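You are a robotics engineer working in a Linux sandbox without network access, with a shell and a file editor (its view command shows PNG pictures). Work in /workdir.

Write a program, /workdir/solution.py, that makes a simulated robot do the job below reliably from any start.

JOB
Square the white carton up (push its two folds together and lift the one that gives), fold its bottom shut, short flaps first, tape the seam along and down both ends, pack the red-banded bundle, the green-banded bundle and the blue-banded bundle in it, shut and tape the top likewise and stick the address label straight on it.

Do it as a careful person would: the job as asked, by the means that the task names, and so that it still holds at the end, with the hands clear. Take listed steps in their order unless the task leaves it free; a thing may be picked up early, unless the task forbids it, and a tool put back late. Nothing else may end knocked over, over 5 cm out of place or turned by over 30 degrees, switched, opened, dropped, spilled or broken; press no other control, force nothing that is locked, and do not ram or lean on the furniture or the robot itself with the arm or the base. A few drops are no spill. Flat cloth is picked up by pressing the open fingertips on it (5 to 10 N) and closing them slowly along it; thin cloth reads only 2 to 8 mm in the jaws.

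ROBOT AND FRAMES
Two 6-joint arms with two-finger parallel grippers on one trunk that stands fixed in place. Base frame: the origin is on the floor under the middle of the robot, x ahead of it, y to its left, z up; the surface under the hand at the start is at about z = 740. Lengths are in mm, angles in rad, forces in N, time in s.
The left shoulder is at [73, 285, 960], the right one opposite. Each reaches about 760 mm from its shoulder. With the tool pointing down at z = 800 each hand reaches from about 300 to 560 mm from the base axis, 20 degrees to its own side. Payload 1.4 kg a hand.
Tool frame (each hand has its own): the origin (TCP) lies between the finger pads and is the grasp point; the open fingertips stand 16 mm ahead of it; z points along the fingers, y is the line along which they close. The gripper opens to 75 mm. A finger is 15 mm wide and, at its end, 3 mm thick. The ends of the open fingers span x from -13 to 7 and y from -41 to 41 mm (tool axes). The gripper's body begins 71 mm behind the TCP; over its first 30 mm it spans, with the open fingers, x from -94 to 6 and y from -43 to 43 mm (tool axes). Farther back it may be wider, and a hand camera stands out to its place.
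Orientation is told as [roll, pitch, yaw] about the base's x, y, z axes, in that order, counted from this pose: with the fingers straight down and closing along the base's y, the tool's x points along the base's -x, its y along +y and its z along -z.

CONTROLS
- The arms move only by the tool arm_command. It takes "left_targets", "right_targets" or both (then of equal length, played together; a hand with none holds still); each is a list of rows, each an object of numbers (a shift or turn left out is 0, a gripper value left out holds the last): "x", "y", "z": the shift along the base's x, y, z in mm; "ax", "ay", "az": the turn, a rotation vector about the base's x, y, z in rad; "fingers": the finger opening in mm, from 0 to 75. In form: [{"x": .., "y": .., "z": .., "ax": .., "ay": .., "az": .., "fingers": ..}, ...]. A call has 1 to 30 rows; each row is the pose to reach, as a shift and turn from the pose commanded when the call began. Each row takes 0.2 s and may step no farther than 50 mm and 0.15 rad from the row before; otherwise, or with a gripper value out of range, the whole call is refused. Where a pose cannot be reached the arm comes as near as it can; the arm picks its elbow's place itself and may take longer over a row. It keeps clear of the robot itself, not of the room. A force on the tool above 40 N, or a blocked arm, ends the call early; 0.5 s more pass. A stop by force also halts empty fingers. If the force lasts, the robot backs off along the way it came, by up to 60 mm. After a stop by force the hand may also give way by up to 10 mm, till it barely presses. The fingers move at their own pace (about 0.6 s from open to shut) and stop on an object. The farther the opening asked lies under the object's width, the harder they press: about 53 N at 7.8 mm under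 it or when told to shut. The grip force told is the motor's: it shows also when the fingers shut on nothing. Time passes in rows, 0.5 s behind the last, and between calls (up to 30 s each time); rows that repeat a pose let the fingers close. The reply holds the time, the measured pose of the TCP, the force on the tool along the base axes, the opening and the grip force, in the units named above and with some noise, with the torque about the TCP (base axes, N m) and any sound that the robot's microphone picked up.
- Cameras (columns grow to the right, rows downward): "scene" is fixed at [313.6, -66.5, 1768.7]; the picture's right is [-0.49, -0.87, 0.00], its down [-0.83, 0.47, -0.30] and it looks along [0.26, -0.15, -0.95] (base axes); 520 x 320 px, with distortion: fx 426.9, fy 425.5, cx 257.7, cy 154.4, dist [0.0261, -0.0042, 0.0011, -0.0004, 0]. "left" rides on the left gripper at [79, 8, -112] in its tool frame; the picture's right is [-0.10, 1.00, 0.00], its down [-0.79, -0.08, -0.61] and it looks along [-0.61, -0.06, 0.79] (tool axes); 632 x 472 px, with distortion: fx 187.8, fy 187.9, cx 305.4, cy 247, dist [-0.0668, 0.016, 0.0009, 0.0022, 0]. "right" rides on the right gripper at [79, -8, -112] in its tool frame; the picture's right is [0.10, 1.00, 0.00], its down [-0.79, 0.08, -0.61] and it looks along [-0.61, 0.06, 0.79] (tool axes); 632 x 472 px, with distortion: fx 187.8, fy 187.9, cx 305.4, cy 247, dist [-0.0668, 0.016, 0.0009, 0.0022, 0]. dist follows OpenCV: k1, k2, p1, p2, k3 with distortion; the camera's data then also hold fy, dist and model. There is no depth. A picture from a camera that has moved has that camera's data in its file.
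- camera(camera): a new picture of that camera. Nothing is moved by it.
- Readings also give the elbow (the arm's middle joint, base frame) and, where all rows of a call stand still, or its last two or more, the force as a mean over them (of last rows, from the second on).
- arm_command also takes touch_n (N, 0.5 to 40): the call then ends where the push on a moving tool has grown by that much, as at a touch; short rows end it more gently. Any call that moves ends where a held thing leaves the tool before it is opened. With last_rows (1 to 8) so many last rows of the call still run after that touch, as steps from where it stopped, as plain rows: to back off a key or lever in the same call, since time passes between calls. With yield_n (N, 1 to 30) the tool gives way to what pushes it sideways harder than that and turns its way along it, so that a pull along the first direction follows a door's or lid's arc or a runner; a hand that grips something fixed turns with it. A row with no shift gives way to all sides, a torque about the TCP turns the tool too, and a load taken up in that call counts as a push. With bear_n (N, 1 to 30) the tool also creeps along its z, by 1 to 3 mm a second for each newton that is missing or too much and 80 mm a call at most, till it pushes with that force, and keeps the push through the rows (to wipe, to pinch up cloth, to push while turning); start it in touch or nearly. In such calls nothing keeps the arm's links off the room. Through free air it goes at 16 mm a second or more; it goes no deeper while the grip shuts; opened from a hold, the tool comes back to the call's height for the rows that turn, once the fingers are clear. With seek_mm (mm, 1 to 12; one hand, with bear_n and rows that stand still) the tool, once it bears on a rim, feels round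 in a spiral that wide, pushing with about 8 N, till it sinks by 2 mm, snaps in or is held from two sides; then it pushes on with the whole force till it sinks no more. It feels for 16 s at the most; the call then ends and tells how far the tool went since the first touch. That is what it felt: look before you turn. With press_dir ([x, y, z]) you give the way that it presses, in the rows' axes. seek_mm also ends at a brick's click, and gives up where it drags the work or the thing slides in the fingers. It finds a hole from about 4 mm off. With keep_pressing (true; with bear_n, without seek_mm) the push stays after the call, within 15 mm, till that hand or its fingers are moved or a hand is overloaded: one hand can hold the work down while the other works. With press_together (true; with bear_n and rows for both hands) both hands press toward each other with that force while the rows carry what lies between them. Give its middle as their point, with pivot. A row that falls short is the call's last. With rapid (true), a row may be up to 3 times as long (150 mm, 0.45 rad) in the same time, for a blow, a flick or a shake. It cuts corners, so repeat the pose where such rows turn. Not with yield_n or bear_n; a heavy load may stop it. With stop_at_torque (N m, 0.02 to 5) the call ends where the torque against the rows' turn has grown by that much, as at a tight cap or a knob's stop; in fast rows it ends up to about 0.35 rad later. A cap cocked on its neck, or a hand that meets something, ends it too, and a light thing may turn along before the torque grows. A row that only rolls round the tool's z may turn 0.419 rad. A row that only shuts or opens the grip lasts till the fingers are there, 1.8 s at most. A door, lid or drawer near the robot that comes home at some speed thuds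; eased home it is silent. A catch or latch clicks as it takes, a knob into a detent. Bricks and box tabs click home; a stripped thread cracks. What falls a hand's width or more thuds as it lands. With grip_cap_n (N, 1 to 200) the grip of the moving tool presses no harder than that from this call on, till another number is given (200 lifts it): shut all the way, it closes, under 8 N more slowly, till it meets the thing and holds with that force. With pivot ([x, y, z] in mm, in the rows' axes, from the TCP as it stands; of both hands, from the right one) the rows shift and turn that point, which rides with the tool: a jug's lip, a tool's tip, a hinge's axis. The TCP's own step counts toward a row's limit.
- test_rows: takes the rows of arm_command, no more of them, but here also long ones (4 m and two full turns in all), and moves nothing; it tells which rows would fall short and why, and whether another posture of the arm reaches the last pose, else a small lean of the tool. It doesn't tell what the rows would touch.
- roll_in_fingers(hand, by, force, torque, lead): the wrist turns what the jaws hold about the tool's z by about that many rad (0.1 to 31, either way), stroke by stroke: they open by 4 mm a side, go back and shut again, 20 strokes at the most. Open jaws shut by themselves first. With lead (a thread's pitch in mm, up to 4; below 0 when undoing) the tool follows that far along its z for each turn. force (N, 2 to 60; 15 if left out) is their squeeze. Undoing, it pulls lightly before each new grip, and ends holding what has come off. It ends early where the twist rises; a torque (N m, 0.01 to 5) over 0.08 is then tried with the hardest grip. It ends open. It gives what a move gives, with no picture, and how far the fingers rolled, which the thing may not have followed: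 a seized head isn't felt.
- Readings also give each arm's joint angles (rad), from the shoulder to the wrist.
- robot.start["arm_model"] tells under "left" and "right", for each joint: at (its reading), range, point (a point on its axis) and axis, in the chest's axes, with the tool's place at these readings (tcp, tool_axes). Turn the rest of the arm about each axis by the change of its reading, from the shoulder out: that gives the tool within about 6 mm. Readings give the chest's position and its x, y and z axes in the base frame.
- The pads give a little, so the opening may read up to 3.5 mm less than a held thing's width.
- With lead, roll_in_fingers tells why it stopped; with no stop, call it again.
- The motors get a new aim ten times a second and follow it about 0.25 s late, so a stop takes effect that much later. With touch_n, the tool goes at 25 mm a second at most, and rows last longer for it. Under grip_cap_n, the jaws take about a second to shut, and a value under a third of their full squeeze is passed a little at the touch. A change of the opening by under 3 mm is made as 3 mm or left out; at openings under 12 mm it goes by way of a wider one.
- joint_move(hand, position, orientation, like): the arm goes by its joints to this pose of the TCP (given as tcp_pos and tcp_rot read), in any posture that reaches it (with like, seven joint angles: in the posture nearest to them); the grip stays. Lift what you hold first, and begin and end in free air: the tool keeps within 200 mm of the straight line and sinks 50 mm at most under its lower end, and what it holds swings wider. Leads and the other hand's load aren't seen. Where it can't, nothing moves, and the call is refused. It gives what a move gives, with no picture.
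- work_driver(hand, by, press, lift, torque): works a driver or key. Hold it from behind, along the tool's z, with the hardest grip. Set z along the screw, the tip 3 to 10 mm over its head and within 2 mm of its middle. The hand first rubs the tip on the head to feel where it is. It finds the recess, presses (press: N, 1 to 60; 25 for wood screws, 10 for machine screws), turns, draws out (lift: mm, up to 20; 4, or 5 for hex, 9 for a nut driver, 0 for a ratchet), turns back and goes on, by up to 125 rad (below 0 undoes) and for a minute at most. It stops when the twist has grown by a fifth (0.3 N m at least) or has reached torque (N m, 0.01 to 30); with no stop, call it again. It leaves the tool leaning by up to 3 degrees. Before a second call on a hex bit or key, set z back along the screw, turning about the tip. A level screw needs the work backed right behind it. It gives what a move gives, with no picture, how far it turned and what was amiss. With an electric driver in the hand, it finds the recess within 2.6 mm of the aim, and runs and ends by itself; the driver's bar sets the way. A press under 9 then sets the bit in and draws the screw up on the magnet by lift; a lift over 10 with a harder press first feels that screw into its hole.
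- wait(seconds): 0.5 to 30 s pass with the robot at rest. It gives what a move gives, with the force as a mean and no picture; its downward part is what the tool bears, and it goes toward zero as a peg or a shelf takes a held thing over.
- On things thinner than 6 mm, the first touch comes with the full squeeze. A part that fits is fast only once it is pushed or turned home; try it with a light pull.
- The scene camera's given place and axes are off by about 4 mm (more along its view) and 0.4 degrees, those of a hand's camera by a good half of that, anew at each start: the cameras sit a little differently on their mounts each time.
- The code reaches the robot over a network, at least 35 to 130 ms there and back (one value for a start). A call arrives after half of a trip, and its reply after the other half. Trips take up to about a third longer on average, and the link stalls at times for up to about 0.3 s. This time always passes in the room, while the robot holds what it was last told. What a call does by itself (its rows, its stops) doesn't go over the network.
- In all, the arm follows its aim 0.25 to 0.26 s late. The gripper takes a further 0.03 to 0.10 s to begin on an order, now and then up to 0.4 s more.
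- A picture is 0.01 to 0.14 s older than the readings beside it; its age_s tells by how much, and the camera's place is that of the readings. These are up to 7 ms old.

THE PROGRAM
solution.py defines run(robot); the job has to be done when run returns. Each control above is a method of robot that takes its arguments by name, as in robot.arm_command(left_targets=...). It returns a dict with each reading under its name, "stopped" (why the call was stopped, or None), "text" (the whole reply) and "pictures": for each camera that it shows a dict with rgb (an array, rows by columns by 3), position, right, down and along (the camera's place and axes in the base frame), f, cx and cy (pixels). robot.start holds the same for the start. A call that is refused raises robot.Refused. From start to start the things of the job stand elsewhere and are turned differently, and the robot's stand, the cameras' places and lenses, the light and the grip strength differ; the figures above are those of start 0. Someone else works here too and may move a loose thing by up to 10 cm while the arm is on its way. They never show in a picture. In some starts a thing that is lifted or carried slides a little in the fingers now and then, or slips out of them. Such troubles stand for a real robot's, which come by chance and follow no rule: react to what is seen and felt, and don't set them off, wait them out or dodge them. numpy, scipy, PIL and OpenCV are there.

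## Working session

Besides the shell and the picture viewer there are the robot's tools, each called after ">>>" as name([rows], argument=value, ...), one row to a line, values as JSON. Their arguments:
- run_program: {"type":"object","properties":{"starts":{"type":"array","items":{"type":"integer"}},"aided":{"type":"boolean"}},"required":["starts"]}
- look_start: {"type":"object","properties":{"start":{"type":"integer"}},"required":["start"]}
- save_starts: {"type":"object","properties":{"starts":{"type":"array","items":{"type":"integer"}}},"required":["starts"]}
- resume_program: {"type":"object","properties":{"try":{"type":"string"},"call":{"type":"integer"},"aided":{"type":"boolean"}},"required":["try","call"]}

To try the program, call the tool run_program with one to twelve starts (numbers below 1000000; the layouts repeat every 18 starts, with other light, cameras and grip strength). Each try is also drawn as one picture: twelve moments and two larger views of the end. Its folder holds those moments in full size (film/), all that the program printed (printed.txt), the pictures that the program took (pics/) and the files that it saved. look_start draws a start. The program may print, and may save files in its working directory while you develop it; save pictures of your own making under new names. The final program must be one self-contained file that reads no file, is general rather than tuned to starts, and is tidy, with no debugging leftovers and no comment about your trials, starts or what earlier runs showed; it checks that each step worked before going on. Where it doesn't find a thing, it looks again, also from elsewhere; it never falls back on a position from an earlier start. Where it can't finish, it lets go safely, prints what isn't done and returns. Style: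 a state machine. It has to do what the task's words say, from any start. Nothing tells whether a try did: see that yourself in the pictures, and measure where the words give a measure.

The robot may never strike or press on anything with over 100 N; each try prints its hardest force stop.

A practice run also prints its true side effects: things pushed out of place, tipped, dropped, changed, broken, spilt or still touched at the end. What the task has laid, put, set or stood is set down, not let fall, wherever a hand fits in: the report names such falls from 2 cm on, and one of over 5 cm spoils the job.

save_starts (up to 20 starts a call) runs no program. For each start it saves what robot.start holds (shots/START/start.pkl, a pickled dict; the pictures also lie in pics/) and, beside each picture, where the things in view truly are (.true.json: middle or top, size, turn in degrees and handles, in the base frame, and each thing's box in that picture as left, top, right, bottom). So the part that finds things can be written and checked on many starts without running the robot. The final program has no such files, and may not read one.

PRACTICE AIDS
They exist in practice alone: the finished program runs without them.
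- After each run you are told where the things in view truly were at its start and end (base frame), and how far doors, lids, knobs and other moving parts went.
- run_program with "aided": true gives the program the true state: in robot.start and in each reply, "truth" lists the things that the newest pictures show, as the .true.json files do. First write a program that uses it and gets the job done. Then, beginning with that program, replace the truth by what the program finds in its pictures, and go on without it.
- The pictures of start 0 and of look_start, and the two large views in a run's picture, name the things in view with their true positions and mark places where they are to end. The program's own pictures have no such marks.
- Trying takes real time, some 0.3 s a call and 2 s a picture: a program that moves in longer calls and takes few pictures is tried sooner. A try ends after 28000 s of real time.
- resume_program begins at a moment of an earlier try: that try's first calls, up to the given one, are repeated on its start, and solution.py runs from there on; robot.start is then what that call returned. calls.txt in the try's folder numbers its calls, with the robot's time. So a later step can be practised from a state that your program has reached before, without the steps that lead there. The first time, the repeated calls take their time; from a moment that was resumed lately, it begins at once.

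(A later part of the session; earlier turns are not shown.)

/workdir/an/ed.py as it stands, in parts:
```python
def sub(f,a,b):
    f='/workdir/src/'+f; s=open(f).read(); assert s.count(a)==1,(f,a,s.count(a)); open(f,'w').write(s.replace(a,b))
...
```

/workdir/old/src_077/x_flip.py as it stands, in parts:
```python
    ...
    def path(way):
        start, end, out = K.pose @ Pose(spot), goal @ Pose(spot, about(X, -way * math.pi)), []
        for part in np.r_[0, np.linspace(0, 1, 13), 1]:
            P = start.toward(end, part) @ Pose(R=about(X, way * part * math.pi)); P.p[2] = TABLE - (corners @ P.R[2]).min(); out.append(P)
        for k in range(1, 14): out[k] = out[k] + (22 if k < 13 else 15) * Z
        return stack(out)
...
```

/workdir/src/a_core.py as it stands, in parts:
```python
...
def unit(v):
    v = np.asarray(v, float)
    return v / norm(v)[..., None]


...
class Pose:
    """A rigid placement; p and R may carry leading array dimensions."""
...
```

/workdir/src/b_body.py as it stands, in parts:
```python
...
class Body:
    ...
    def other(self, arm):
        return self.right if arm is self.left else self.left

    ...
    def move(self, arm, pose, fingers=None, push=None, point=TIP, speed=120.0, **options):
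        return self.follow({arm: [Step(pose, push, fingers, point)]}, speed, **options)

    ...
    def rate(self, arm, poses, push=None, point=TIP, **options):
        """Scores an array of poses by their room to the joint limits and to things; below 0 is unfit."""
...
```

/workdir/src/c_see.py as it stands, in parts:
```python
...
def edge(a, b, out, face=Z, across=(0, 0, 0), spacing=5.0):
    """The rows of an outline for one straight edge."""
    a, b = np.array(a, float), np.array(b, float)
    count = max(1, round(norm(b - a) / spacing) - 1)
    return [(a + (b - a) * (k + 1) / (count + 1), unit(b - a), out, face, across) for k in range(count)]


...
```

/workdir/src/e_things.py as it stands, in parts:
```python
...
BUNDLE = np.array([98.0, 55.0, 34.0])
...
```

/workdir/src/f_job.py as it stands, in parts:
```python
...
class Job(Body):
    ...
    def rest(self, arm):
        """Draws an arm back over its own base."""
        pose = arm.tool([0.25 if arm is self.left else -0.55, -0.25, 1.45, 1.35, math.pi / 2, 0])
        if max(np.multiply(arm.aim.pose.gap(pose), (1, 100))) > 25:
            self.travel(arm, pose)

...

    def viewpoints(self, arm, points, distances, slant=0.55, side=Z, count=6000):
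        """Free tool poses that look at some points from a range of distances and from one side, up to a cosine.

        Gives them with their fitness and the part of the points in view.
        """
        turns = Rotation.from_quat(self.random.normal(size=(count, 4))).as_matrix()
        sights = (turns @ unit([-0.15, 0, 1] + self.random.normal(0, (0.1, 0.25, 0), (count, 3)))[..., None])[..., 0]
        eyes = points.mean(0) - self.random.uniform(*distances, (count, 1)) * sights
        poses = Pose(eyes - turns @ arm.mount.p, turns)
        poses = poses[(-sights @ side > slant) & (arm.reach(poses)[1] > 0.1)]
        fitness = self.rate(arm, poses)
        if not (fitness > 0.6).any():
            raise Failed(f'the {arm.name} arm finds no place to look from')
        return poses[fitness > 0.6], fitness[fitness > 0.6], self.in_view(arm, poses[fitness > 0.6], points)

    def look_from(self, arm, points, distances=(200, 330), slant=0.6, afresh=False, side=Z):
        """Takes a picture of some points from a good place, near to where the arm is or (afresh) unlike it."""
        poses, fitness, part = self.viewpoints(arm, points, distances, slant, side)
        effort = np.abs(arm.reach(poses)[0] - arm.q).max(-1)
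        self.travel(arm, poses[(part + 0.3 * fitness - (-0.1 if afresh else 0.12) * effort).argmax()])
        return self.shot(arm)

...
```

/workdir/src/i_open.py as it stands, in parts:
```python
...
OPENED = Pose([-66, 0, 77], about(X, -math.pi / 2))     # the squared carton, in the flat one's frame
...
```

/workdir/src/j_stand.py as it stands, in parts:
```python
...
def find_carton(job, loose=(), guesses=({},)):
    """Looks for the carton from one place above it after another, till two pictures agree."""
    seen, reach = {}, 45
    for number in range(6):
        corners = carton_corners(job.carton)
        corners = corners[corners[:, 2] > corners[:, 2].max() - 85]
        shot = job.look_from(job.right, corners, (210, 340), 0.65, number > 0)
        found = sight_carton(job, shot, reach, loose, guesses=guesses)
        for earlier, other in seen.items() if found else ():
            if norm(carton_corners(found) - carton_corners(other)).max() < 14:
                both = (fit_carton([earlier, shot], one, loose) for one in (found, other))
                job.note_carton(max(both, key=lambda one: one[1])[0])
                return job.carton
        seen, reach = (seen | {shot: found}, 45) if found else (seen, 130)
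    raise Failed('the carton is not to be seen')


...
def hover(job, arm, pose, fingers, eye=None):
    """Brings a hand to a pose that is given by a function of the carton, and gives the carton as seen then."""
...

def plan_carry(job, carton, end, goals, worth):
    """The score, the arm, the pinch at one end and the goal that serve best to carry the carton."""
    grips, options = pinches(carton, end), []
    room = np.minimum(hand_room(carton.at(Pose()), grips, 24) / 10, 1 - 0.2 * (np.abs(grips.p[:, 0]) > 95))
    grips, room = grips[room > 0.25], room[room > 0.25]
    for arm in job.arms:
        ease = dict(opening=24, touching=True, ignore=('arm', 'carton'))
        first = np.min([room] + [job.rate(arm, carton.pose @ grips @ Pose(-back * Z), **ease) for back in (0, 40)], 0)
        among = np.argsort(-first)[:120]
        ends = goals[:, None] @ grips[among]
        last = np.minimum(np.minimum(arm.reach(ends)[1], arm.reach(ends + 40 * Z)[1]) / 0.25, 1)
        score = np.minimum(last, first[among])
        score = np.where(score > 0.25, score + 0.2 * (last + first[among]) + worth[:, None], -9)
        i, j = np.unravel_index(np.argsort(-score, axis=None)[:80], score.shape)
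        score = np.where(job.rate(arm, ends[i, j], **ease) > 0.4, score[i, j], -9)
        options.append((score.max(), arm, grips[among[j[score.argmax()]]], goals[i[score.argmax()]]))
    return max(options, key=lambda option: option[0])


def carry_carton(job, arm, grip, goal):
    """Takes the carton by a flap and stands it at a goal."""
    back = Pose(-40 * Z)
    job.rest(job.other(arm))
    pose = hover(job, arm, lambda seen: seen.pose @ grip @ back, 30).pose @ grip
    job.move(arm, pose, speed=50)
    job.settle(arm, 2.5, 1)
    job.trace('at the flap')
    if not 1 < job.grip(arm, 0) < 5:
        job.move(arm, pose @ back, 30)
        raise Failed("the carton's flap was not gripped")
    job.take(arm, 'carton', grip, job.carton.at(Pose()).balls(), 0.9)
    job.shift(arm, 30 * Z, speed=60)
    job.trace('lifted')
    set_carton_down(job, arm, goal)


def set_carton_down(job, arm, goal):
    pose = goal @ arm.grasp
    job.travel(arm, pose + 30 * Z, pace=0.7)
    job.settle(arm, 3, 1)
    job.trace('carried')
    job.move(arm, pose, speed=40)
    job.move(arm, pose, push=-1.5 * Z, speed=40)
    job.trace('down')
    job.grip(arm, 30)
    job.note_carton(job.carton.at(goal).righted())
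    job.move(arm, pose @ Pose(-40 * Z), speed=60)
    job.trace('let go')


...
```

```bash
cd /workdir && cat src/h_bundles.py src/i_open.py
```

```text
# ---------------------------------------------------------------- sliding things on the table

DRAW_OPENING = 34


def pitched(degrees):
    return about(Y, np.asarray(degrees) * DEG) @ READ_UPRIGHT


def drag(job, arm, corners, force):
    """Presses the fingertips on something that lies on the table, and draws it along from corner to corner."""
    job.move(arm, corners[0], push=-3 * Z, speed=40)
    steps = [Step(corners[0], -force * Z)]
    for start, end in zip(corners, corners[1:]):
        pull = 0.3 * force * unit(end.p - start.p + 1e-6)
        steps += [Step(start.toward(end, part), pull - force * Z) for part in (0.1, 0.4, 0.7, 1)]
    job.follow({arm: steps}, 60)
    job.follow({arm: [Step(arm.true_pose()), Step(arm.true_pose() + 45 * Z)]}, 80)


def plan_draw(job, arm, ignore, spots, shift):
    """The score and the tool pose for drawing a thing by a shift, with the fingertips on one of some spots of its top."""
    turns = (about(Z, np.arange(0, 360, 15) * DEG)[:, None] @ pitched(span(60, 10))).reshape(-1, 3, 3)
    tips = hand_balls(DRAW_OPENING)[NEAR_TIP > 15]
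    lowest = ((turns @ tips[:, :3].T)[:, 2] - tips[:, 3]).min(-1, keepdims=True)
    tools = join(*(Pose(spot * (X + Y) - turns @ TIP * (X + Y) + (spot[2] - lowest) * Z, turns) for spot in spots))
    ease = np.min([job.rate(arm, tools + by, opening=DRAW_OPENING, touching=True, ignore=ignore)
                   for by in (35 * Z, 0 * Z, shift, shift + 45 * Z)], 0)
    best = (np.minimum(ease, 0.7) + 0.4 * tools.R[:, 2, 2] ** 2 * (ease > 0.2)).argmax()
    return min(ease[best], 0.6) if ease[best] > 0.2 else -9, tools[best]


def draw_along(job, arm, tool, opening, shift, force, correction):
    """Draws a thing along; the correction gives how far it lies off its place, as seen from above it."""
    job.rest(job.other(arm))
    job.travel(arm, tool + 40 * Z, opening)
    tool = tool + correction()
    job.move(arm, tool + 25 * Z)
    job.settle(arm, 4, 2)
    drag(job, arm, [tool, tool + shift], force)


# ---------------------------------------------------------------- handling the bundles

def both_ways(poses):
    return join(poses, Pose(R=about(Z, math.pi)) @ poses)


def bundle_grips():
    """Grips of a bundle, a row for each place and pitch, with the holds that they turn into, and their costs.

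    The first of a row is square; the others are askew, and the bundle turns true as the fingers shut.
    """
    rows, slants = grid((0, -20, 20, -32, 32), span(70, 10)), grid((0, -10, 10, -15, 15), (0, -11, 11, -22, 22))
    middles, turns = Pose(rows[:, None, :1] * X + 17 * Z), pitched(rows[:, 1])[:, None]
    square = Pose((6 + np.abs(slants[:, :1]) / 2 + 0 * rows[:, None, :1]) * Z, turns.repeat(len(slants), 1))
    grips = middles @ Pose(R=about(Z, slants[:, 1] * DEG) @ about(X, slants[:, 0] * DEG)) @ square
    balls, shifts = hand_balls(74), span(8, 2)[:, None] * Y
    room = np.array([(bundle_block(Pose()).distance((grips + shift).at(balls[:, :3])) - balls[:, 3]).min(-1)
                     for shift in shifts])
    cost = (np.abs(rows) @ [1 / 200, 1 / 600] + np.maximum(np.abs(rows[:, 1]) - 45, 0) / 150)[:, None]
    cost = cost + np.abs(slants) @ [1 / 70, 1 / 90] + np.maximum(5 - room.max(0), 0) ** 2 / 25
    centred = shifts[(room - np.abs(shifts[:, 1:2, None]) / 100).argmax(0)]
    return both_ways(grips + centred), both_ways(middles @ square), np.tile(cost, (2, 1))


BUNDLE_BALLS = grid((-40, -13, 13, 40), (-18.5, 18.5), (9, 25), [9])
FOOT = grid((-49, -16, 16, 49), (-27.5, 0, 27.5), [17])
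GRIPS, HOLDS, GRIP_COSTS = bundle_grips()
PACK_GRIPS = {colour: both_ways(stack([Pose([x, 0, 30], pitched(pitch))]))      # they leave the hand room in the carton
              for colour, (x, pitch) in zip(BANDS, ((-35, -8), (32, 10), (-10, 4)))}
SHELF_PLACES = slid(Pose(SHELF_TOP * Z), grid((92, 116), (-105, -10, 85), (-15, 0, 15)))
CROSSING = np.array([(290, -215, 900), (130, -135, 940)])      # where the table comes nearest to the shelf


def grip_scores(job, arm, colour, pose, grips):
    """Scores grips of a bundle at a pose, and the way down to them."""
    options = dict(opening=70, touching=True, ignore=('arm', 'bundle ' + colour))
    return np.minimum(*(job.rate(arm, pose @ grips + height * Z, **options) for height in (0, 45)))


def bundle_worth(job, arm, colour, pose):
    """Scores all grips of a bundle at a pose, less their costs."""
    scores = grip_scores(job, arm, colour, pose, GRIPS)
    return np.where(scores > 0.15, np.minimum(scores, 0.8) - GRIP_COSTS, -9)


def find_bundle(job, colour):
    """Looks for a bundle where it was last, and then all over the table and the shelf."""
    pose = job.bundles[colour]
    arm = job.nearer_arm(pose.p)
    job.rest(job.other(arm))
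    found = locate_bundle([job.look_from(arm, pose.at(FOOT + 20 * Z))], colour, pose, 130)
    if not found:
        job.rest(job.left)
        found = locate_bundle(overview(job), colour, flat_pose(450, -150, 0), (350, 500))
    if not found:
        shot = job.look_from(job.right, SHELF_PLACES.at(BUNDLE * Z), (230, 360), 0.8)
        found = locate_bundle([shot], colour, flat_pose(100, -20, 0, SHELF_TOP), (70, 200))
    if not found:
        raise Failed(f'the {colour}-banded bundle is lost')
    job.note_bundle(colour, found)


def see_bundle(job, arm, colour):
    """A bundle's pose as seen from the hand that stands over it."""
    planned = job.bundles[colour]
    pose = locate_bundle([job.shot(arm)], colour, planned, 120, rise=5 if planned.p[2] < TABLE + 20 else 1)
    job.note_bundle(colour, pose) if pose else find_bundle(job, colour)
    if not pose or np.max(np.divide(planned.gap(pose), (30, 0.3))) > 1:
        raise Failed(f'the {colour}-banded bundle is not where it was')
    return pose


def pick_bundle(job, arm, colour, grip, hold):
    """Takes a bundle up with a grip that leaves it in this hold."""
    job.rest(job.other(arm))
    job.travel(arm, job.bundles[colour] @ grip + 50 * Z, 74)
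    pose = see_bundle(job, arm, colour)
    if arm.reach(pose @ grip)[1] < -0.01:
        raise Failed(f'the {colour}-banded bundle lies beyond this grip')
    job.move(arm, pose @ grip + 38 * Z)
    job.settle(arm, 3, 2)
    job.move(arm, pose @ grip, speed=60)
    if lag(arm)[2] < 16:
        job.settle(arm, 4, 2)
    job.trace('at the bundle')
    if lag(arm)[2] > 6 or norm(lag(arm)) > 11 or not 46 < job.grip(arm, 0) < 67:
        job.grip(arm, 74)
        job.shift(arm, 50 * Z)
        raise Failed(f'the {colour}-banded bundle was not gripped')
    job.take(arm, 'bundle ' + colour, hold, BUNDLE_BALLS, 0.8)
    job.shift(arm, 45 * Z, speed=80)


def carry_bundle(job, arm, pose, margin=18.0):
    """Takes a bundle to a pose of the tool, keeping it above the table or the shelf as far as can be."""
    here, there = (SHELF.distance(one.p * [1, 1, 0] + (SHELF_TOP - 5) * Z) < 30 for one in (arm.aim.pose, pose))
    for spot in CROSSING[::1 if there else -1] if here != there else ():
        poses = Pose(spot, TURNS[TURNS[:, 2, 2] < -0.3])
        q, score = arm.reach(poses)[0], job.rate(arm, poses)
        effort = norm(q - arm.q) + norm(q - arm.reach(pose)[0])
        if score.max() > 0.7:
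            job.travel(arm, poses[np.where(score > 0.7, effort, np.inf).argmin()], margin=margin)
    job.travel(arm, pose, margin=margin)


def lay_bundle(job, arm, colour, hold, goal):
    """Lays a bundle down, and sees where it has come to lie."""
    carry_bundle(job, arm, goal @ hold + 30 * Z)
    job.settle(arm, 4, 2)
    job.move(arm, goal @ hold, speed=40)
    job.grip(arm, 72)
    job.note_bundle(colour, goal)
    job.shift(arm, 50 * Z)
    found = locate_bundle([job.shot(arm)], colour, goal, 30)
    job.note_bundle(colour, found) if found else find_bundle(job, colour)


def move_bundle(job, colour, goals, worth, good, least):
    """Carries a bundle to the goal of most worth that is good. Tells whether a grip above the least served."""
    goals, worth = goals[worth > 0], np.tile(worth[worth > 0], 2)
    goals, options = join(goals, goals @ Pose(R=about(Z, math.pi))), []
    for arm in job.arms:
        scores = bundle_worth(job, arm, colour, job.bundles[colour])
        usable = np.flatnonzero(scores.max(1) > least)
        ease = arm.reach(goals[:, None] @ HOLDS[usable, 0])[1] / 0.2
        total = np.where(ease > 0.25, worth[:, None] + 0.3 * np.minimum(ease, 1) + scores.max(1)[usable], -9)
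        for k in np.flatnonzero(total.max(1, initial=-9) > -9):
            options += [(total[k, n], arm, goals[k], usable[n], scores[usable[n]].argmax())
                        for n in np.argsort(-total[k])[:4] if total[k, n] > -9]
    for _, arm, goal, number, slant in sorted(options, key=lambda option: -option[0])[:400]:
        if grip_scores(job, arm, colour, goal, HOLDS[[number], slant])[0] > 0.3 and good(goal):
            pick_bundle(job, arm, colour, GRIPS[number, slant], HOLDS[number, slant])
            lay_bundle(job, arm, colour, HOLDS[number, slant], goal)
            return True
    return False


def to_shelf(job, colour, least):
    room = np.min([np.full(len(SHELF_PLACES.p), 60.0)]
                  + [bundle_block(pose).distance(SHELF_PLACES.at(FOOT)).min(-1)
                     for other, pose in job.bundles.items() if other != colour], 0)
    ease = grip_scores(job, job.right, colour, SHELF_PLACES[:, None], PACK_GRIPS[colour]).max(1)
    kept = (SHELF_PLACES.p[:, 1] < -100) & (colour != 'blue')       # the blue one's grip is at ease only there
    worth = np.where(room > 22, np.clip(ease, 0, 0.8) + 0.6 * (ease > 0.3) + 0.9 * ~kept + 0.1, -1)
    return move_bundle(job, colour, SHELF_PLACES, worth - norm(SHELF_PLACES.p - job.bundles[colour].p) / 1500,
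                       lambda goal: True, least)


def into_reach(job, colour, least):
    """Lays a bundle where it can be taken from above."""
    pose = job.bundles[colour]
    goals = slid(pose, grid(span(240, 30), span(240, 30), np.arange(0, 180, 30)))
    room = job.table_room(goals.at(FOOT), ('bundle ' + colour,))
    free = (room > 12) & (np.maximum(*np.divide(pose.gap(goals), [[50], [0.9]])) > 1)
    goals, room = goals[free], room[free]
    upright = HOLDS[(HOLDS.R[:, 0, 2, 2] < -0.75) & (HOLDS.p[:, 0, 0] == 0), 0]
    ease = np.max([np.clip(arm.reach(goals[:, None] @ upright)[1] / 0.2, 0, 1).sum(1) for arm in job.arms], 0)
    worth = np.minimum(ease / 6, 1) + np.minimum(room, 40) / 100 - norm(goals.p - pose.p) / 1000 - 0.5
    return move_bundle(job, colour, goals, worth, lambda goal: max(
        grip_scores(job, arm, colour, goal, upright).max() for arm in job.arms) > 0.5, least)


def draw_nearer(job, colour, least):
    """Draws a bundle to where it can be gripped better, with the shut fingers hooked behind it or pressed on it."""
    def grippable(pose):
        return max(-0.7, *(bundle_worth(job, arm, colour, pose).max() for arm in job.arms))

    pose, name, balls, options = job.bundles[colour], 'bundle ' + colour, hand_balls(0), []
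    for out, far in product((X, -X, Y, -Y), (60, 110)):
        shift = -far * pose.R @ out
        room = job.table_room((pose + np.outer((0, 0.5, 1), shift)).at(FOOT), (name,))
        gain = grippable(pose + shift) - grippable(pose)
        ways = ((out * (BUNDLE / 2 + 12) + (BUNDLE - 6) * Z, 0.4, 3, 0), (-10 * out + (BUNDLE + 10) * Z, 0.75, 9, 0.5))
        for arm, (spot, steep, force, cost) in product(job.arms, ways) if room.min() > min(0, room[0] - 3) else ():
            tools = placed(spot, TURNS[TURNS[:, 2, 2] < -steep], TIP)
            tools = pose @ tools[(bundle_block(Pose()).distance(tools.at(balls[:, :3])) > balls[:, 3]).all(-1)] + -8 * Z
            ease = np.min([job.rate(arm, tools + by, opening=0, touching=True, ignore=('arm', name))
                           for by in (40 * Z, 0 * Z, shift, shift + 45 * Z)], 0)
            worth = np.where((ease > 0.3) & (gain > least), np.minimum(ease, 0.9) + 0.2 * tools.R[:, 2, 2] ** 2, -9)
            options.append((worth.max() + gain - cost, arm, tools[worth.argmax()], 1.1 * shift, force))
    worth, arm, tool, shift, force = max(options, key=lambda option: option[0], default=(-9,) * 5)
    if worth < -1:
        return False
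    job.trace('hook', round(worth, 2), tool.R[:, 2], shift, force)
    draw_along(job, arm, tool, 0, shift, force, lambda: see_bundle(job, arm, colour).p - pose.p)
    job.note_bundle(colour, job.bundles[colour] + shift)
    find_bundle(job, colour)
    return True


def bring_on(job, colours):
    """Brings one of these bundles to the shelf or a step toward it, by the surest means that has not worn out."""
    means = ((to_shelf, 0.4), (into_reach, 0.4), (to_shelf, 0.15), (into_reach, 0.15), (draw_nearer, 0.25),
             (to_shelf, -1), (into_reach, -1), (draw_nearer, -0.2))
    for (move, least), colour in sorted(product(means, colours), key=lambda way: job.visits[way[0][0], way[1]] // 2):
        job.visits[move, colour] += 1
        if move(job, colour, least):
            return
        job.visits[move, colour] -= 1
    raise Failed('no bundle can be reached')


def shelve(job):
    """Makes room on the table: the bundles wait on the robot's own shelf till the carton is ready."""
    for colour in BANDS:
        if 'bundle ' + colour not in job.things:
            find_bundle(job, colour)
    lying = [colour for colour, pose in job.bundles.items() if pose.p[2] < TABLE + 20]
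    if not lying:
        return place_flat
    bring_on(job, lying)
    return shelve


# ---------------------------------------------------------------- squaring the carton up

FINGER_EDGE, ONE_EDGE = np.array([[7.0, 0, 16], [7, -33.5, 16]])
FLAT_RIM = np.vstack([grid(span(185, 37), (-127, 127), [6]), grid((-185, 185), span(127, 42), [6])])
FLAT_GRIPS = stack([placed(spot, about(Z, roll * DEG) @ R, TIP) for spot in grid((0, -50, 50), (0, -50, 50), [11])
                    for roll in (0, 90, 180, 270) for R in pitched([0, -20, 20])])
STOP_LEANS = (0, 0.1, 0.2, 0.3)
OPENED = Pose([-66, 0, 77], about(X, -math.pi / 2))     # the squared carton, in the flat one's frame


def fold_stop(lean, opened=0):
    """The shut left fingers against the left fold, in the flat carton's frame, with the walls opened by degrees."""
    return placed([-187.6, 0, 1.3 + 7 * lean], about(Y, -0.2 * opened * DEG) @ axes([0.466, lean, -1], y=-X), TIP)


def fold_lifter(opened=2):
    """The open right fingers at the right fold, which swings up on an arc.

    Toward square, one tip goes on pushing while the other steps over the fold, to bear on the wall that lies on top.
    """
    spot = [35.1 + 150 * math.cos(opened * DEG), ONE_EDGE[1], 3.2 + 150 * math.sin(opened * DEG)]
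    lift, swing, slant = (np.interp(opened, (50, 65, 85, 95), values)
                          for values in ((0, 14, 15, 9), (0, 0, 35, 35), (0.675, 0.675, 0.35, 0.2)))
    return placed(spot, about(Z, swing * DEG) @ about(X, lift * DEG) @ axes([-slant, 0, -1], x=-X), ONE_EDGE)


def squeeze_scores(job, flats):
    """Scores an array of poses of the flat carton for being squared up there, for each lean of the left hand."""
    options = dict(touching=True, ignore=('arm', 'carton'))
    right = np.min([job.rate(job.right, flats @ fold_lifter(angle) + 12 * Z, -force * flats.R[:, :, 0], opening=64,
                             **options) for angle, force in ((2, 18), (65, 4), (95, 0), (138, 0))], 0)
    left = [np.min([job.rate(job.left, flats @ (fold_stop(lean, angle) + (-back, 0, 12)), opening=0, **options)
                    for angle, back in ((0, 0), (95, 10))], 0) - lean for lean in STOP_LEANS]
    lying = job.table_room(flats.at(grid((-185, -75, 35), (-130, 130), (40, 100))), ('carton', 'wall'), overhang=110)
    return np.minimum(left, np.minimum(right, lying / 30))


def find_flat_again(job, arm=None, reach=130):
    """Looks for the flat carton, from where a hand stands or else from above."""
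    shot = job.shot(arm) if arm else job.look_from(job.right, job.flat.at(FLAT_RIM), (260, 400), 0.75)
    pose, part = locate([shot], FLAT, job.flat, reach, reach / 3, 10 if reach > 50 else 4)
    if part < 0.5 and not arm:
        pose, part = locate(overview(job), FLAT, job.flat, 200, 60, 14)
    if part < 0.4:
        raise Failed('the flat carton is not to be seen')
    job.note_flat(pose)
    return pose


def opening_scores(job, flats):
    """Scores an array of poses of the flat carton for being squared up there and, less strictly, stood up."""
    score = np.minimum(squeeze_scores(job, flats).max(0), job.table_room(flats.at(FLAT_RIM), ('carton',), 110) / 25)
    grips = pinches(Carton(Pose()), BOTTOM)
    grips = grips[(grips.p[:, 0] < -100) & (np.abs(grips.p[:, 1]) < 15) & (grips.R[:, 1, 2] > 0.6) & (grips.R[:, 2, 0] > 0)]
    poses = (flats[score > 0] @ OPENED)[:, None] @ grips
    ease = np.minimum(*(job.rate(job.right, poses @ Pose(-back * Z), opening=24, touching=True, ignore=('arm', 'carton'))
                        for back in (0, 40)))
    score[score > 0] *= 0.45 + np.clip(ease.max(1), 0, 0.55)
    return score


def plan_drag(job, goal):
    """The score of drawing the flat carton to a goal, and the tool's way; it turns only as it slides some way."""
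    flat, options = job.flat, []
    swing = wrap(yaw_of(goal) - yaw_of(flat)) / DEG
    goal = slid(goal, (0, 0, 0.1 * swing + np.clip(swing, -3, 3)))
    detour = min(math.sqrt(max((3 * swing) ** 2 - flat.gap(goal)[0] ** 2, 0)) / 2, 70)
    for way in about(Z, np.arange(0, 360, 45 if detour else 360) * DEG) @ X:
        corners = stack([flat, flat.toward(goal, 0.5) + detour * way, goal])
        swept = stack([corners[k].toward(corners[k + 1], part) for k in (0, 1) for part in (0, 0.5, 1)])
        grips = job.rate(job.right, swept[:, None] @ FLAT_GRIPS + 12 * Z, touching=True, ignore=('carton',)).min(0)
        room = job.table_room(swept[1:].at(FLAT_RIM), ('carton',), 150).min() + 10
        grip = (grips - norm(FLAT_GRIPS.p[:, :2]) / 150 - 2 * FLAT_GRIPS.R[:, 2, 2]).argmax()
        options.append((min(grips[grip], room / 25) - 0.3 * abs(way @ unit(goal.p - flat.p + 1e-6)) * (detour > 0),
                        corners @ FLAT_GRIPS[grip]))
    return max(options, key=lambda option: option[0])


def choose_drag(job):
    """The flat carton's goal and the tool's way there; None if it lies well enough."""
    xs, ys, yaws = range(290, 471, 12), range(-340, -87, 12), range(-116, -79, 4)
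    goals = slid(Pose(TABLE * Z), grid(xs, ys, yaws))
    exact = np.clip(opening_scores(job, goals), -0.1, 1)
    score = uniform_filter(exact.reshape(len(xs), len(ys), -1), 3, mode='constant').ravel()
    now = opening_scores(job, stack([job.flat]))[0]
    job.trace('flat', job.flat.p, round(yaw_of(job.flat) / DEG), round(now, 2), round(score.max(), 2))
    if now > (0.75 - 0.04 * job.visits[place_flat]) * exact[score.argmax()] > 0:
        return None
    for number in np.argsort(norm(goals.p - job.flat.p) / 1000 - score / max(score.max(), 0.05))[:30]:
        ease, way = plan_drag(job, goals[number])
        if ease > 0.1:
            return goals[number], way
    if now < 0.1:
        raise Failed('there is no room to square the carton up')
    return None


def place_flat(job):
    """Draws the flat carton to where both hands can get at its folds."""
    job.rest(job.left)
    find_flat_again(job)
    plan = choose_drag(job)
    if not plan:
        return square_up
    job.travel(job.right, plan[1][0] + 30 * Z, 75)
    drag(job, job.right, list(plan[1]), 9)
    job.note_flat(plan[0])
    return place_flat


def square_up(job):
    """Pushes the folds together, lifts the right one, and bends the walls on past square so that they stay."""
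    left, right, flat = job.left, job.right, job.flat
    lean = STOP_LEANS[squeeze_scores(job, stack([flat])).argmax()]
    job.travel(right, flat @ (fold_lifter() + (12, 0, 25)), 64)
    job.travel(left, flat @ (fold_stop(lean) + (-8, 0, 20)), 0)
    for arm in job.arms:
        job.settle(arm, 2)
    frames = {arm: find_flat_again(job, arm, 20) for arm in job.arms}
    along = flat.R[:, 0]
    stop, lifter = frames[left] @ fold_stop(lean), frames[right] @ fold_lifter()
    job.follow({left: [Step(stop + (-4 * along - 3 * Z))], right: [Step(lifter + (4 * along - 3 * Z))]}, 40)
    for force, down, up in ((0, 3, 0), (3, 3, 0), (6, 3, 0), (12, 3, 0), (18, 3, 0), (18, 0, 4), (18, 0, 12), (18, 0, 24)):
        job.follow({left: [Step(stop, force * along - 3 * Z)],
                    right: [Step(lifter + up * Z, -force * along - down * Z, point=FINGER_EDGE)]}, 30)
        job.trace(force, up)
        if abs(norm(left.true_pose().p - right.true_pose().p) - norm(stop.p - lifter.p)) > 20:
            raise Failed('a hand has slipped off its fold')
        if 0 < force < 18:
            stop, lifter = Pose(left.true_pose().p, stop.R), Pose(right.true_pose().p, lifter.R)
    frames = {left: stop @ fold_stop(lean).inverse(), right: lifter @ fold_lifter().inverse()}

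    def lifting(angle, force, down):
        way = flat.R @ unit([220 + 150 * math.cos(angle * DEG), 0, 150 * math.sin(angle * DEG)])
        point = FINGER_EDGE if angle < 60 else ONE_EDGE
        return {left: [Step(frames[left] @ fold_stop(lean, angle), force * way * [1, 1, 0] - 3 * Z)],
                right: [Step(frames[right] @ fold_lifter(angle), -force * way - down * Z, point=point)]}

    for stage in ((25, 10, 0), (35, 6, 0), (50, 4, 0), (65, 4, 0), (85, 3, 2), (95, 1, 6)):
        job.follow(lifting(*stage), 40)
        job.trace(*stage)
    job.forget('carton')
    job.note_carton(Carton(flat @ OPENED, 5 * DEG))
    job.move(left, left.true_pose() + -18 * along + 18 * Z)
    job.rest(left)
    for angle, down in ((105, 6), (115, 5.5), (127, 4.5), (138, 4), (138, 4), (125, 2), (108, 1), (95, 0)):
        job.move(right, frames[right] @ fold_lifter(angle), push=-down * Z, speed=50)
        job.trace(angle, down)
    job.shift(right, 35 * Z + 20 * along, speed=50)
    return stand_up
```

```bash
cd /workdir && cat mk.sh go.sh p.sh f.sh src/e4.py; cat an/ed.py; cat an/n7.py; ls; ls runs 2>/dev/null | tail -15
```

```text
#!/bin/bash
python3 /workdir/mk.py "$@"
#!/bin/bash
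# go.sh eN.py RUN CALL : build and dry-run
cd /workdir; ./mk.sh $1 $2 $3 && timeout 550 python3 dry.py $2 $3 2>&1 | cut -c1-180 | grep -v '^ *$' | tail -${4:-12}
./mk.sh $1
#!/bin/bash
# p.sh RUN [lines] [width]: the tails of what the tries of a run printed
for d in $(ls -d /workdir/runs/$1* | sort -V); do echo "== $(basename $d)"; grep -v '^ *$' $d/printed.txt | sed "s,  *, ,g" | cut -c1-${3:-230} | tail -${2:-6}; done
#!/bin/bash
# f.sh RUN [width]: the failures and stops of each try of a run
for d in $(ls -d /workdir/runs/$1* | sort -V); do echo "== $(basename $d) $(grep -o 'real=[0-9]*' $d/printed.txt | tail -1)"; grep -E "FAIL|STOP|SHORT|LEAN|NEAR|HEARD|Not done|straight|packed," $d/printed.txt | sed "s,  *, ,g; s/ FAIL / /; s/Failed //; s/ at: / @/" | cut -c1-${2:-130} | head -${3:-8}; done
MOST_FAILS = 4
traced('sight_carton', lambda r, job, s, *a, **k: f'{s.call}{s.arm.name[0]} {r and kdiff(r, true_box(s.truth))}')
traced('find_carton', lambda r, job, *a, **k: kdiff(r, true_box(now(job))))
def true_gun(T): return true_pose_of('red tape gun', T) @ Pose([31.4, 6.2, 29])
traced('locate', lambda r, shots, o, *a, **k: f"{shots[0].call} {r[1]:.2f} " + (f"{off(r[0], true_gun(shots[0].truth))} z{r[0].p[2] - GUN_HEIGHT:.0f}" if o is GUN and 'red tape gun' in shots[0].truth else
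       f"{off(r[0], true_pose_of('address label', shots[0].truth), 180)} z{r[0].p[2] - shots[0].truth['address label']['centre'][2]:.0f}" if o is LABEL and 'address label' in shots[0].truth else ''))
def main(job):
    work(job, globals()[FIRST] if STATE else survey)
UNTIL = ()
if DRY:
    def check_tape(job): job.seams += 1; return return_gun if job.carton.taped else turn_over
def sub(f,a,b):
    f='/workdir/src/'+f; s=open(f).read(); assert s.count(a)==1,(f,a,s.count(a)); open(f,'w').write(s.replace(a,b))
def between(f,a,b,new):
    f='/workdir/src/'+f; s=open(f).read(); i=s.index(a); j=s.index(b,i) if b else len(s); open(f,'w').write(s[:i]+new+s[j:])
__name__='x'; exec(open('/workdir/an/k4.py').read())
def first_states(tag,pat='11[24]*'):
    out={}
    for d in sorted(glob.glob('/workdir/runs/'+pat)):
        if not os.path.exists(d+'/state.pkl'): continue
        R=[x for x in records(d+'/state.pkl') if x[1]==tag]
        if R: out[int(d.split('start')[1])%18]=(os.path.basename(d),R[0][2])
    return dict(sorted(out.items()))
def job_of(s):
    job=Job(Rb(1)); TRUTH.clear(); thaw(job,pickle.loads(s)); job.visits=Counter(); return job
if sys.argv[0].endswith('n7.py'):
  rows, slants = grid((0, -20, 20, -32, 32), span(70, 10)), grid((0, -10, 10, -20, 20), (0, -11, 11, -22, 22))
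  for n,(r,s) in first_states('shelve').items():
    job=job_of(s); out=[]
    for c,P in job.bundles.items():
        others={k:job.things.pop(k) for k in list(job.things) if k.startswith('bundle') and c not in k}
        best=max(((bundle_worth(job,a,c,P),a) for a in job.arms),key=lambda o:o[0].max()); W,a=best; i,j=np.unravel_index(W.argmax(),W.shape)
        job.things|=others
        if W.max()<0.5: out.append(f"{c[0]}({P.p[0]:.0f},{P.p[1]:.0f},{(yaw_of(P)/DEG+90)%180-90:.0f}) wall{job.things['wall'].distance(P.at(FOOT)).min():.0f} {a.name[0]} {W.max():.2f} cost{GRIP_COSTS[i,j]:.2f} {rows[i%len(rows)]}{slants[j]}")
    print(n,r,*out)
__pycache__
an
crop.py
dev
dry.py
f.sh
film.py
go.sh
kin0.py
lg.py
mk.py
mk.sh
old
p.sh
p2.sh
p3.sh
pics
pr.sh
runs
shots
show.py
solution.py
src
start0
v
116_start121
116_start122
116_start124
117_start111
117_start112
117_start113
117_start114
117_start115
117_start116
117_start117
117_start118
117_start120
117_start121
117_start122
117_start124
```

```bash
cd /workdir && python3 - <<'E'
import sys; sys.path.insert(0,'/workdir/an')
from ed import *
sub('h_bundles.py',"""        ways = ((out * (BUNDLE / 2 + 12) + (BUNDLE - 6) * Z, 0.4, 3, 0), (-10 * out + (BUNDLE + 10) * Z, 0.75, 9, 0.5))
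""","""        ways = ((out * (BUNDLE / 2 + 12) + (BUNDLE - 6) * Z, 0.4, 3, 0),
                (out * (42 - BUNDLE / 2) + (BUNDLE + 10) * Z, 0.75, 9, 0.9))
""")
sub('f_job.py',"slant=0.55, side=Z, count=6000):","slant=0.55, side=Z):")
sub('f_job.py',"        turns = Rotation.from_quat(self.random.normal(size=(count, 4)))","        count = max(6000, round(1200 / (1 - slant)))\n        turns = Rotation.from_quat(self.random.normal(size=(count, 4)))")
sub('j_stand.py',"""        shot = job.look_from(job.right, corners, (210, 340), 0.65, number > 0)
""","""        axis = job.carton.pose.R[:, 2]
        if abs(axis[2]) < 0.5 and number < 4:       # how square a lying carton is shows only from an open end
            shot = job.look_from(job.right, corners, (250, 360), 0.93, number > 0, unit(Z - 0.85 * np.sign(axis[0]) * axis))
        else:
            shot = job.look_from(job.right, corners, (210, 340), 0.65, number > 0)
""")
sub('j_stand.py',"""def plan_carry(job""",'''def drawn_off(grips):
    """Pinches of a flap, in the carton's frame, drawn back clear of its edge."""
    return grips + 45 * unit(np.sign(grips.p[..., 2:]) * Z - grips.R[..., 2])


def plan_carry(job''')
sub('j_stand.py',"""[job.rate(arm, carton.pose @ grips @ Pose(-back * Z), **ease) for back in (0, 40)], 0)""","""[job.rate(arm, carton.pose @ tools, **ease) for tools in (grips, drawn_off(grips))], 0)""")
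sub('j_stand.py',"""    back = Pose(-40 * Z)
    job.rest(job.other(arm))
    pose = hover(job, arm, lambda seen: seen.pose @ grip @ back, 30).pose @ grip
    job.move(arm, pose, speed=50)
""","""    job.rest(job.other(arm))
    carton = hover(job, arm, lambda seen: seen.pose @ drawn_off(grip), 30)
    job.move(arm, carton.pose @ grip, speed=50)
""")
sub('j_stand.py',"job.move(arm, pose @ back, 30)","job.move(arm, carton.pose @ drawn_off(grip), 30)")
sub('j_stand.py',"    pose = goal @ arm.grasp\n","    pose, away = goal @ arm.grasp, goal @ drawn_off(arm.grasp)\n")
sub('j_stand.py',"job.move(arm, pose @ Pose(-40 * Z), speed=60)","job.move(arm, away, speed=60)")
sub('i_open.py',"""    poses = (flats[score > 0] @ OPENED)[:, None] @ grips
    ease = np.minimum(*(job.rate(job.right, poses @ Pose(-back * Z), opening=24, touching=True, ignore=('arm', 'carton'))
                        for back in (0, 40)))
""","""    opened = (flats[score > 0] @ OPENED)[:, None]
    ease = np.minimum(*(job.rate(job.right, opened @ tools, opening=24, touching=True, ignore=('arm', 'carton'))
                        for tools in (grips, drawn_off(grips))))
""")
E
grep -n "count=\|viewpoints(" src/*.py | head; sed -n '/^def search/,/^def locate_held/p' src/c_see.py; sed -n 1,157p src/dbg.py | cut -c1-220
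```

```text
src/f_job.py:93:    def viewpoints(self, arm, points, distances, slant=0.55, side=Z):
src/f_job.py:111:        poses, fitness, part = self.viewpoints(arm, points, distances, slant, side)
src/g_survey.py:75:    poses, _, part = job.viewpoints(arm, job.flat.at(FLAT.points[::8]), (200, 430), 0.45, count=15000)
def search(shots, outline, pose, reach, swing, step, pull=0.0):
    """The pose with the most support for an outline, within a reach (x, y) and a swing (degrees) of a first one.

    Pull is the support that the square of the distance from the first one costs.
    """
    per_mm = 1.3 / DEG / norm(outline.points[:, :2]).max()
    changes = grid(*(span(r, step) for r in np.broadcast_to(reach, 2)), span(swing, step * per_mm))
    thinned = outline[np.unique(np.linspace(0, len(outline.points) - 1, max(40, 2000000 // len(changes))).astype(int))]
    scores = support(shots, thinned, slid(pose, changes), 0.8 * step) - pull * norm(changes[:, :2]) ** 2
    while step > 2.5:
        step /= 2
        near = grid(*[(-step, 0, step)] * 3) * [1, 1, per_mm * (swing > 0)]
        changes = np.unique(np.round((changes[np.argsort(-scores)[:16], None] + near).reshape(-1, 3), 3), axis=0)
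        scores = support(shots, outline, slid(pose, changes), max(step, 2.5)) - pull * norm(changes[:, :2]) ** 2
    return slid(pose, changes[scores.argmax()])


def fit(shots, model, spread, blocks=(), radii=(5, 3, 2)):
    """Fits the unknowns of a model, which gives an outline for them, to the edges in pictures.

    Gives the unknowns, their doubt, and the part of the outline in view that lies on an edge.
    """
    x, cameras = np.zeros(len(spread)), [shot.camera() for shot in shots]
    for radius in radii:
        outline = model(x)
        marks = [shot.edges(outline, camera, radius, blocks) for shot, camera in zip(shots, cameras)]

        def misfit(unknowns):
            points = model(unknowns).points
            return np.concatenate([((shot.pixels(camera.local(points[index])) - found) * normal).sum(-1)
                                   for shot, camera, (index, found, normal, _) in zip(shots, cameras, marks)])

        x, doubt = solve(misfit, x, spread, max(0.6, radius / 5), 4)
    return x, doubt, (np.abs(misfit(x)) < 1.3).sum() / max(sum(mark[3] for mark in marks), 20)


def locate(shots, outline, pose, reach, swing, step, blocks=(), rise=0.01):
    """Seeks a rigid thing that lies level. Gives its pose and how much of it was found, 0 if too little.

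    Rise is the doubt about its height, as the arm that carries the camera sees it.
    """
    pose = search(shots, outline, pose, reach, swing, step)
    x, doubt, part = fit(shots, lambda x: outline.at(slid(pose, x[:3]) + x[3] * Z), (8, 8, 6, rise), blocks)
    return slid(pose, x[:3]) + x[3] * Z, part * (doubt[:3].max() < 2 + rise / 3)


def locate_held(shot, outline, hold, doubt, arm=None):


import pickle, time, os, base64, zlib
np.set_printoptions(precision=2, suppress=True, linewidth=200)
TRUTH, BASE, STATE, DRY = {}, 0, None, 'DRY' in os.environ
def keep(name, what):
    with open(name, 'ab') as f: pickle.dump(what, f)
_note = Body.note
def note(self, reply):
    self.reply = reply; self.calls = getattr(self, 'calls', BASE - 1) + 1
    keep('log.pkl', {k: v for k, v in reply.items() if k not in ('pictures', 'arm_model')})
    for t in reply.get('truth') or []: TRUTH[t['name']] = t
    if reply.get('stopped'): print("STOP", self.calls, reply['stopped'][:150])
    for k in reply:
        if 'out of reach' in k: print("SHORT", self.calls, k[:5], reply[k])
    for l in reply.get('text', '').split('\n'):
        if 'leant' in l: print("LEAN", self.calls, l[4:9], l.split(',')[-1], l[10:18])
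    if reply.get('heard', 'rip').replace('rip', '').strip(', '): print("HEARD", self.calls, reply['heard'])
    _note(self, reply)
    for a in self.arms if getattr(self, 'things', None) and self.left.q is not None and self.right.q is not None else ():
        c, r = a.balls(a.q, a.opening)
        for n in ('wall', 'leaflet', 'feeder head'):
            d = (self.things[n].distance(c) - r).min() if n in self.things else 99
            if d < 2 and NEAR.get((a.name, n)) != round(d): print('NEAR', self.calls, a.name, n, round(d)); NEAR[a.name, n] = round(d)
    return reply
NEAR = {}
Body.note = note
def plain(o, top=False):
    if isinstance(o, Arm) and not top: return ('@arm', o.name)
    if isinstance(o, (Body, np.random.Generator, Shot)) and not top: return ('@body',)
    if callable(o): return ('@f', o.__name__)
    if type(o).__name__ in globals() and hasattr(o, '__dict__') and isinstance(globals()[type(o).__name__], type):
        return ('@', type(o).__name__, {k: plain(v) for k, v in o.__dict__.items() if k not in ('robot', 'reply', 'random', 'calls')})
    if isinstance(o, dict): return ('@d', [(plain(k), plain(v)) for k, v in o.items()])
    if isinstance(o, list): return [plain(v) for v in o]
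    if isinstance(o, tuple): return ('@t', [plain(v) for v in o])
    return o
def unplain(o, b):
    if isinstance(o, list): return [unplain(v, b) for v in o]
    if not isinstance(o, tuple): return o
    if o[0] == '@arm': return getattr(b, o[1])
    if o[0] == '@body': return None
    if o[0] == '@f': return globals()[o[1]]
    if o[0] == '@t': return tuple(unplain(v, b) for v in o[1])
    if o[0] == '@d': return {unplain(k, b): unplain(v, b) for k, v in o[1]}
    c = globals()[o[1]]; x = c.__new__(c); x.__dict__.update({k: unplain(v, b) for k, v in o[2].items()}); return x
def frozen(b): return dict(arms=[plain(a, True) for a in b.arms], job=plain(b, True), truth=dict(TRUTH))
def thaw(b, s):
    for a, d in zip(b.arms, s['arms']): a.__dict__.update(unplain(d, b).__dict__)
    b.__dict__.update(unplain(s['job'], b).__dict__); TRUTH.update({**s['truth'], **TRUTH})
def dump(b, tag=None): keep('state.pkl', (b.calls, tag, pickle.dumps(frozen(b))))
def restore(b):
    thaw(b, pickle.loads(zlib.decompress(base64.b64decode(STATE))))
    if DRY: b.robot.P = {a.name: (a.sent.p, a.sent.R) for a in b.arms}
_shot = Job.shot
def shot_(self, arm):
    s = _shot(self, arm); s.call = self.calls; s.truth = {t['name']: t for t in self.reply.get('truth') or []}
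    pic = {k: v for k, v in self.reply['pictures'][arm.name].items() if k != 'rgb'}
    keep('shots.pkl', (self.calls, arm.name, pic, frozen(self), s.truth)); return s
Job.shot = shot_
def true_flat(T=None):
    T = T or TRUTH; lw, bw = T['white carton left wall'], T['white carton back wall']
    x = unit((np.array(bw['pivot']) - lw['pivot']) * [1, 1, 0]); c = np.array(bw['pivot']) - 185.3 * x
    return flat_pose(c[0], c[1], math.atan2(x[1], x[0]))
def true_pose_of(name, T=None):
    t = (T or TRUTH)[name]; return flat_pose(*t['centre'][:2], t['yaw'] * DEG)
def off(A, B, turn_=360):
    return '(%.0f %.0f %.1f)' % (*(A.p - B.p)[:2], ((yaw_of(A) - yaw_of(B)) / DEG + turn_ / 2) % turn_ - turn_ / 2)
def why(b, arm, pose, **kw):
    q, room = arm.reach(pose); out = {'room': round(float(room), 2)}
    names = list(b.things) + ['arm']
    for n in names:
        c = float(b.clearance(arm, q, ignore=tuple(m for m in names if m != n), touching=True, **kw))
        base = float(b.clearance(arm, q, ignore=tuple(names), touching=True, **kw))
        if c < base - 1e-6 and c < 20: out[n] = round(c)
    out['base'] = round(base); print('why', arm.name, out, np.round(q, 2))
def true_box(T):
    """The carton as the truth has it, upright, or None"""
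    K = Carton(Pose()); A, B = [], []
    th = [t['now'] if 'back' not in n else 180 - t['now'] for U in (T, TRUTH) for n, t in U.items() if 'wall' in n and 'now' in t]
    if not th: return None
    K.skew = (90 - th[0]) * DEG
    for side in SIDES:
        ts = {'front': 'back', 'back': 'front'}.get(side, side); t = T.get(f'white carton {ts} wall')
        if t: A.append(K.wall(side).at([0, 0, 1.5])); B.append(t['centre'])
        for end, e in ((1, 'top'), (-1, 'bottom')):
            n = f'white carton {ts} {e} flap'; t = T.get(n) or TRUTH.get(n)
            if t: K.angles[side, end] = t['now'] * DEG
            if n in T: A.append(K.flap(side, end).at([0, 38.5, 1.5])); B.append(t['centre'])
    if len(A) < 3: return None
    A, B = np.array(A), np.array(B); R = Rotation.align_vectors(B - B.mean(0), A - A.mean(0))[0].as_matrix()
    K.pose = Pose(B.mean(0) - R @ A.mean(0), R); fit_ = np.abs(K.pose.at(A) - B).max()
    if abs(R[2, 2]) > 0.7: K = K.righted()
    K.fit = fit_; K.n = len(A); return K
def box_text(K):
    if K is None: return 'no box'
    P = K.pose; fl = ' '.join(f"{s[0].upper()}{a / DEG:.0f}" for (s, e), a in K.angles.items() if e > 0) + ''.join(f" {s[0]}{a / DEG:.0f}" for (s, e), a in K.angles.items() if e < 0 and 3 < abs(a / DEG) < 86)
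    return f"{np.round(P.p)} yaw {yaw_of(P) / DEG:.0f} {'' if P.R[2, 2] > 0.9995 else np.round(P.R[2], 2)} th {90 - K.skew / DEG:.0f} {fl}" + (f" fit {K.fit:.0f}" if getattr(K, 'fit', 0) > 4 else '')
def kdiff(K, T):
    if T is None: return '?'
    d = K.pose.p - T.pose.p
    return f"({d[0]:.0f} {d[1]:.0f} {d[2]:.0f} y{wrap(yaw_of(K.pose) - yaw_of(T.pose)) / DEG:.1f} s{(K.skew - T.skew) / DEG:.0f} " + ' '.join(f'{(K.angles[s, 1] - T.angles[s, 1]) / DEG:.0f}' for s in SIDES) + ')'
def now(b): return {t['name']: t for t in b.reply.get('truth') or []}
def show_box(b, tag=''): print(f"[{b.calls}] {tag} {box_text(true_box(now(b)))}")
def brief(b, arm, F=None, point=TIP):
    F = F or Pose(); p = arm.true_pose()
    print(f"   {arm.name[0]} {np.round(F.local(p.at(point)))} off{np.round((p.at(point) - arm.aim.pose.at(point)) @ F.R)} F{np.round(-arm.force @ F.R)}")
UNTIL = ()
def enter(job, state):
    dump(job, state.__name__); print(f'[{job.calls}] ->', state.__name__, f"t={job.reply.get('t', 0):.0f} real={time.time() - T0:.0f}")
    if state.__name__ in UNTIL: raise Halt()
    try: return state(job)
    except Exception as e:
        import traceback; print('  FAIL', job.calls, type(e).__name__, e, 'at:', ' < '.join(f'{t.name}:{t.lineno}' for t in traceback.extract_tb(__import__('sys').exc_info()[2])[1:5]))
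        FAILS.append(state)
        if len(FAILS) > MOST_FAILS: raise Halt()
        raise
class Halt(BaseException): pass
FAILS, MOST_FAILS = [], 0
T0 = time.time()
def resumed(robot):
    job = Job(robot)
    if STATE: restore(job)
    for a in job.arms: a.__dict__.setdefault('held', 0.0)
    job.__dict__.setdefault('packed', []); job.visits = Counter()
    if getattr(job, 'gun_hold', None): job.right.grasp, job.taken = job.gun_hold, 'gun'
    if 'label feeder' in job.things: job.forget('label'); job.note_label(job.label)
    return job
def traced(name, text):
    f = globals()[name]
    def g(*a, **k):
        r = f(*a, **k); print('  ', name, text(r, *a, **k)); return r
    g.__name__ = name; globals()[name] = g
def bundle_off(c, P): return 'None' if not P else off(P, true_pose_of(c + '-banded bundle'), 180) if c + '-banded bundle' in TRUTH else '?'
if DRY:
    def locate_bundle(shots, colour, pose, reach, **k): return pose
    def locate(shots, outline, pose, *a, **k): return pose, 1.0
    def locate_carton(shot, carton, *a, **k): return carton, 1.0
    def locate_held(shot, outline, hold, doubt, arm=None): return hold + 0
    def locate_label(shots, pose, reach): return pose
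    def fit_carton(shot, carton, *a, **k): return carton, 1.0
def trace(self, *tag):
    K = true_box(now(self)); R = (K or Carton(Pose())).pose.R
    print(f"   [{self.calls}]", *tag, '|', box_text(K), '|', *[a.name[0] + ','.join(f'{v:.0f}' for v in lag(a) @ R) for a in self.arms], *label_text(now(self), K))
def label_text(T, K):
    t = T.get('address label')
    if not t or not K or norm((np.array(t['centre']) - K.pose.p)[:2]) > 110: return []
    return ['| label', np.round(K.lid.local(t['centre'])), round((t['yaw'] - yaw_of(K.pose) / DEG) % 180 - 90), t.get('tilt')]
Job.trace = trace
def run(robot):
    job = resumed(robot)
    try: main(job)
    except Halt: pass
    finally: dump(job, 'end'); print('end', job.calls); print(' ' * 2500)
if DRY:
    _tp = Arm.true_pose
    Arm.true_pose = lambda self, bent=None, errors=None: self.aim.pose if bent is None and self.aim else _tp(self, bent, errors)
```

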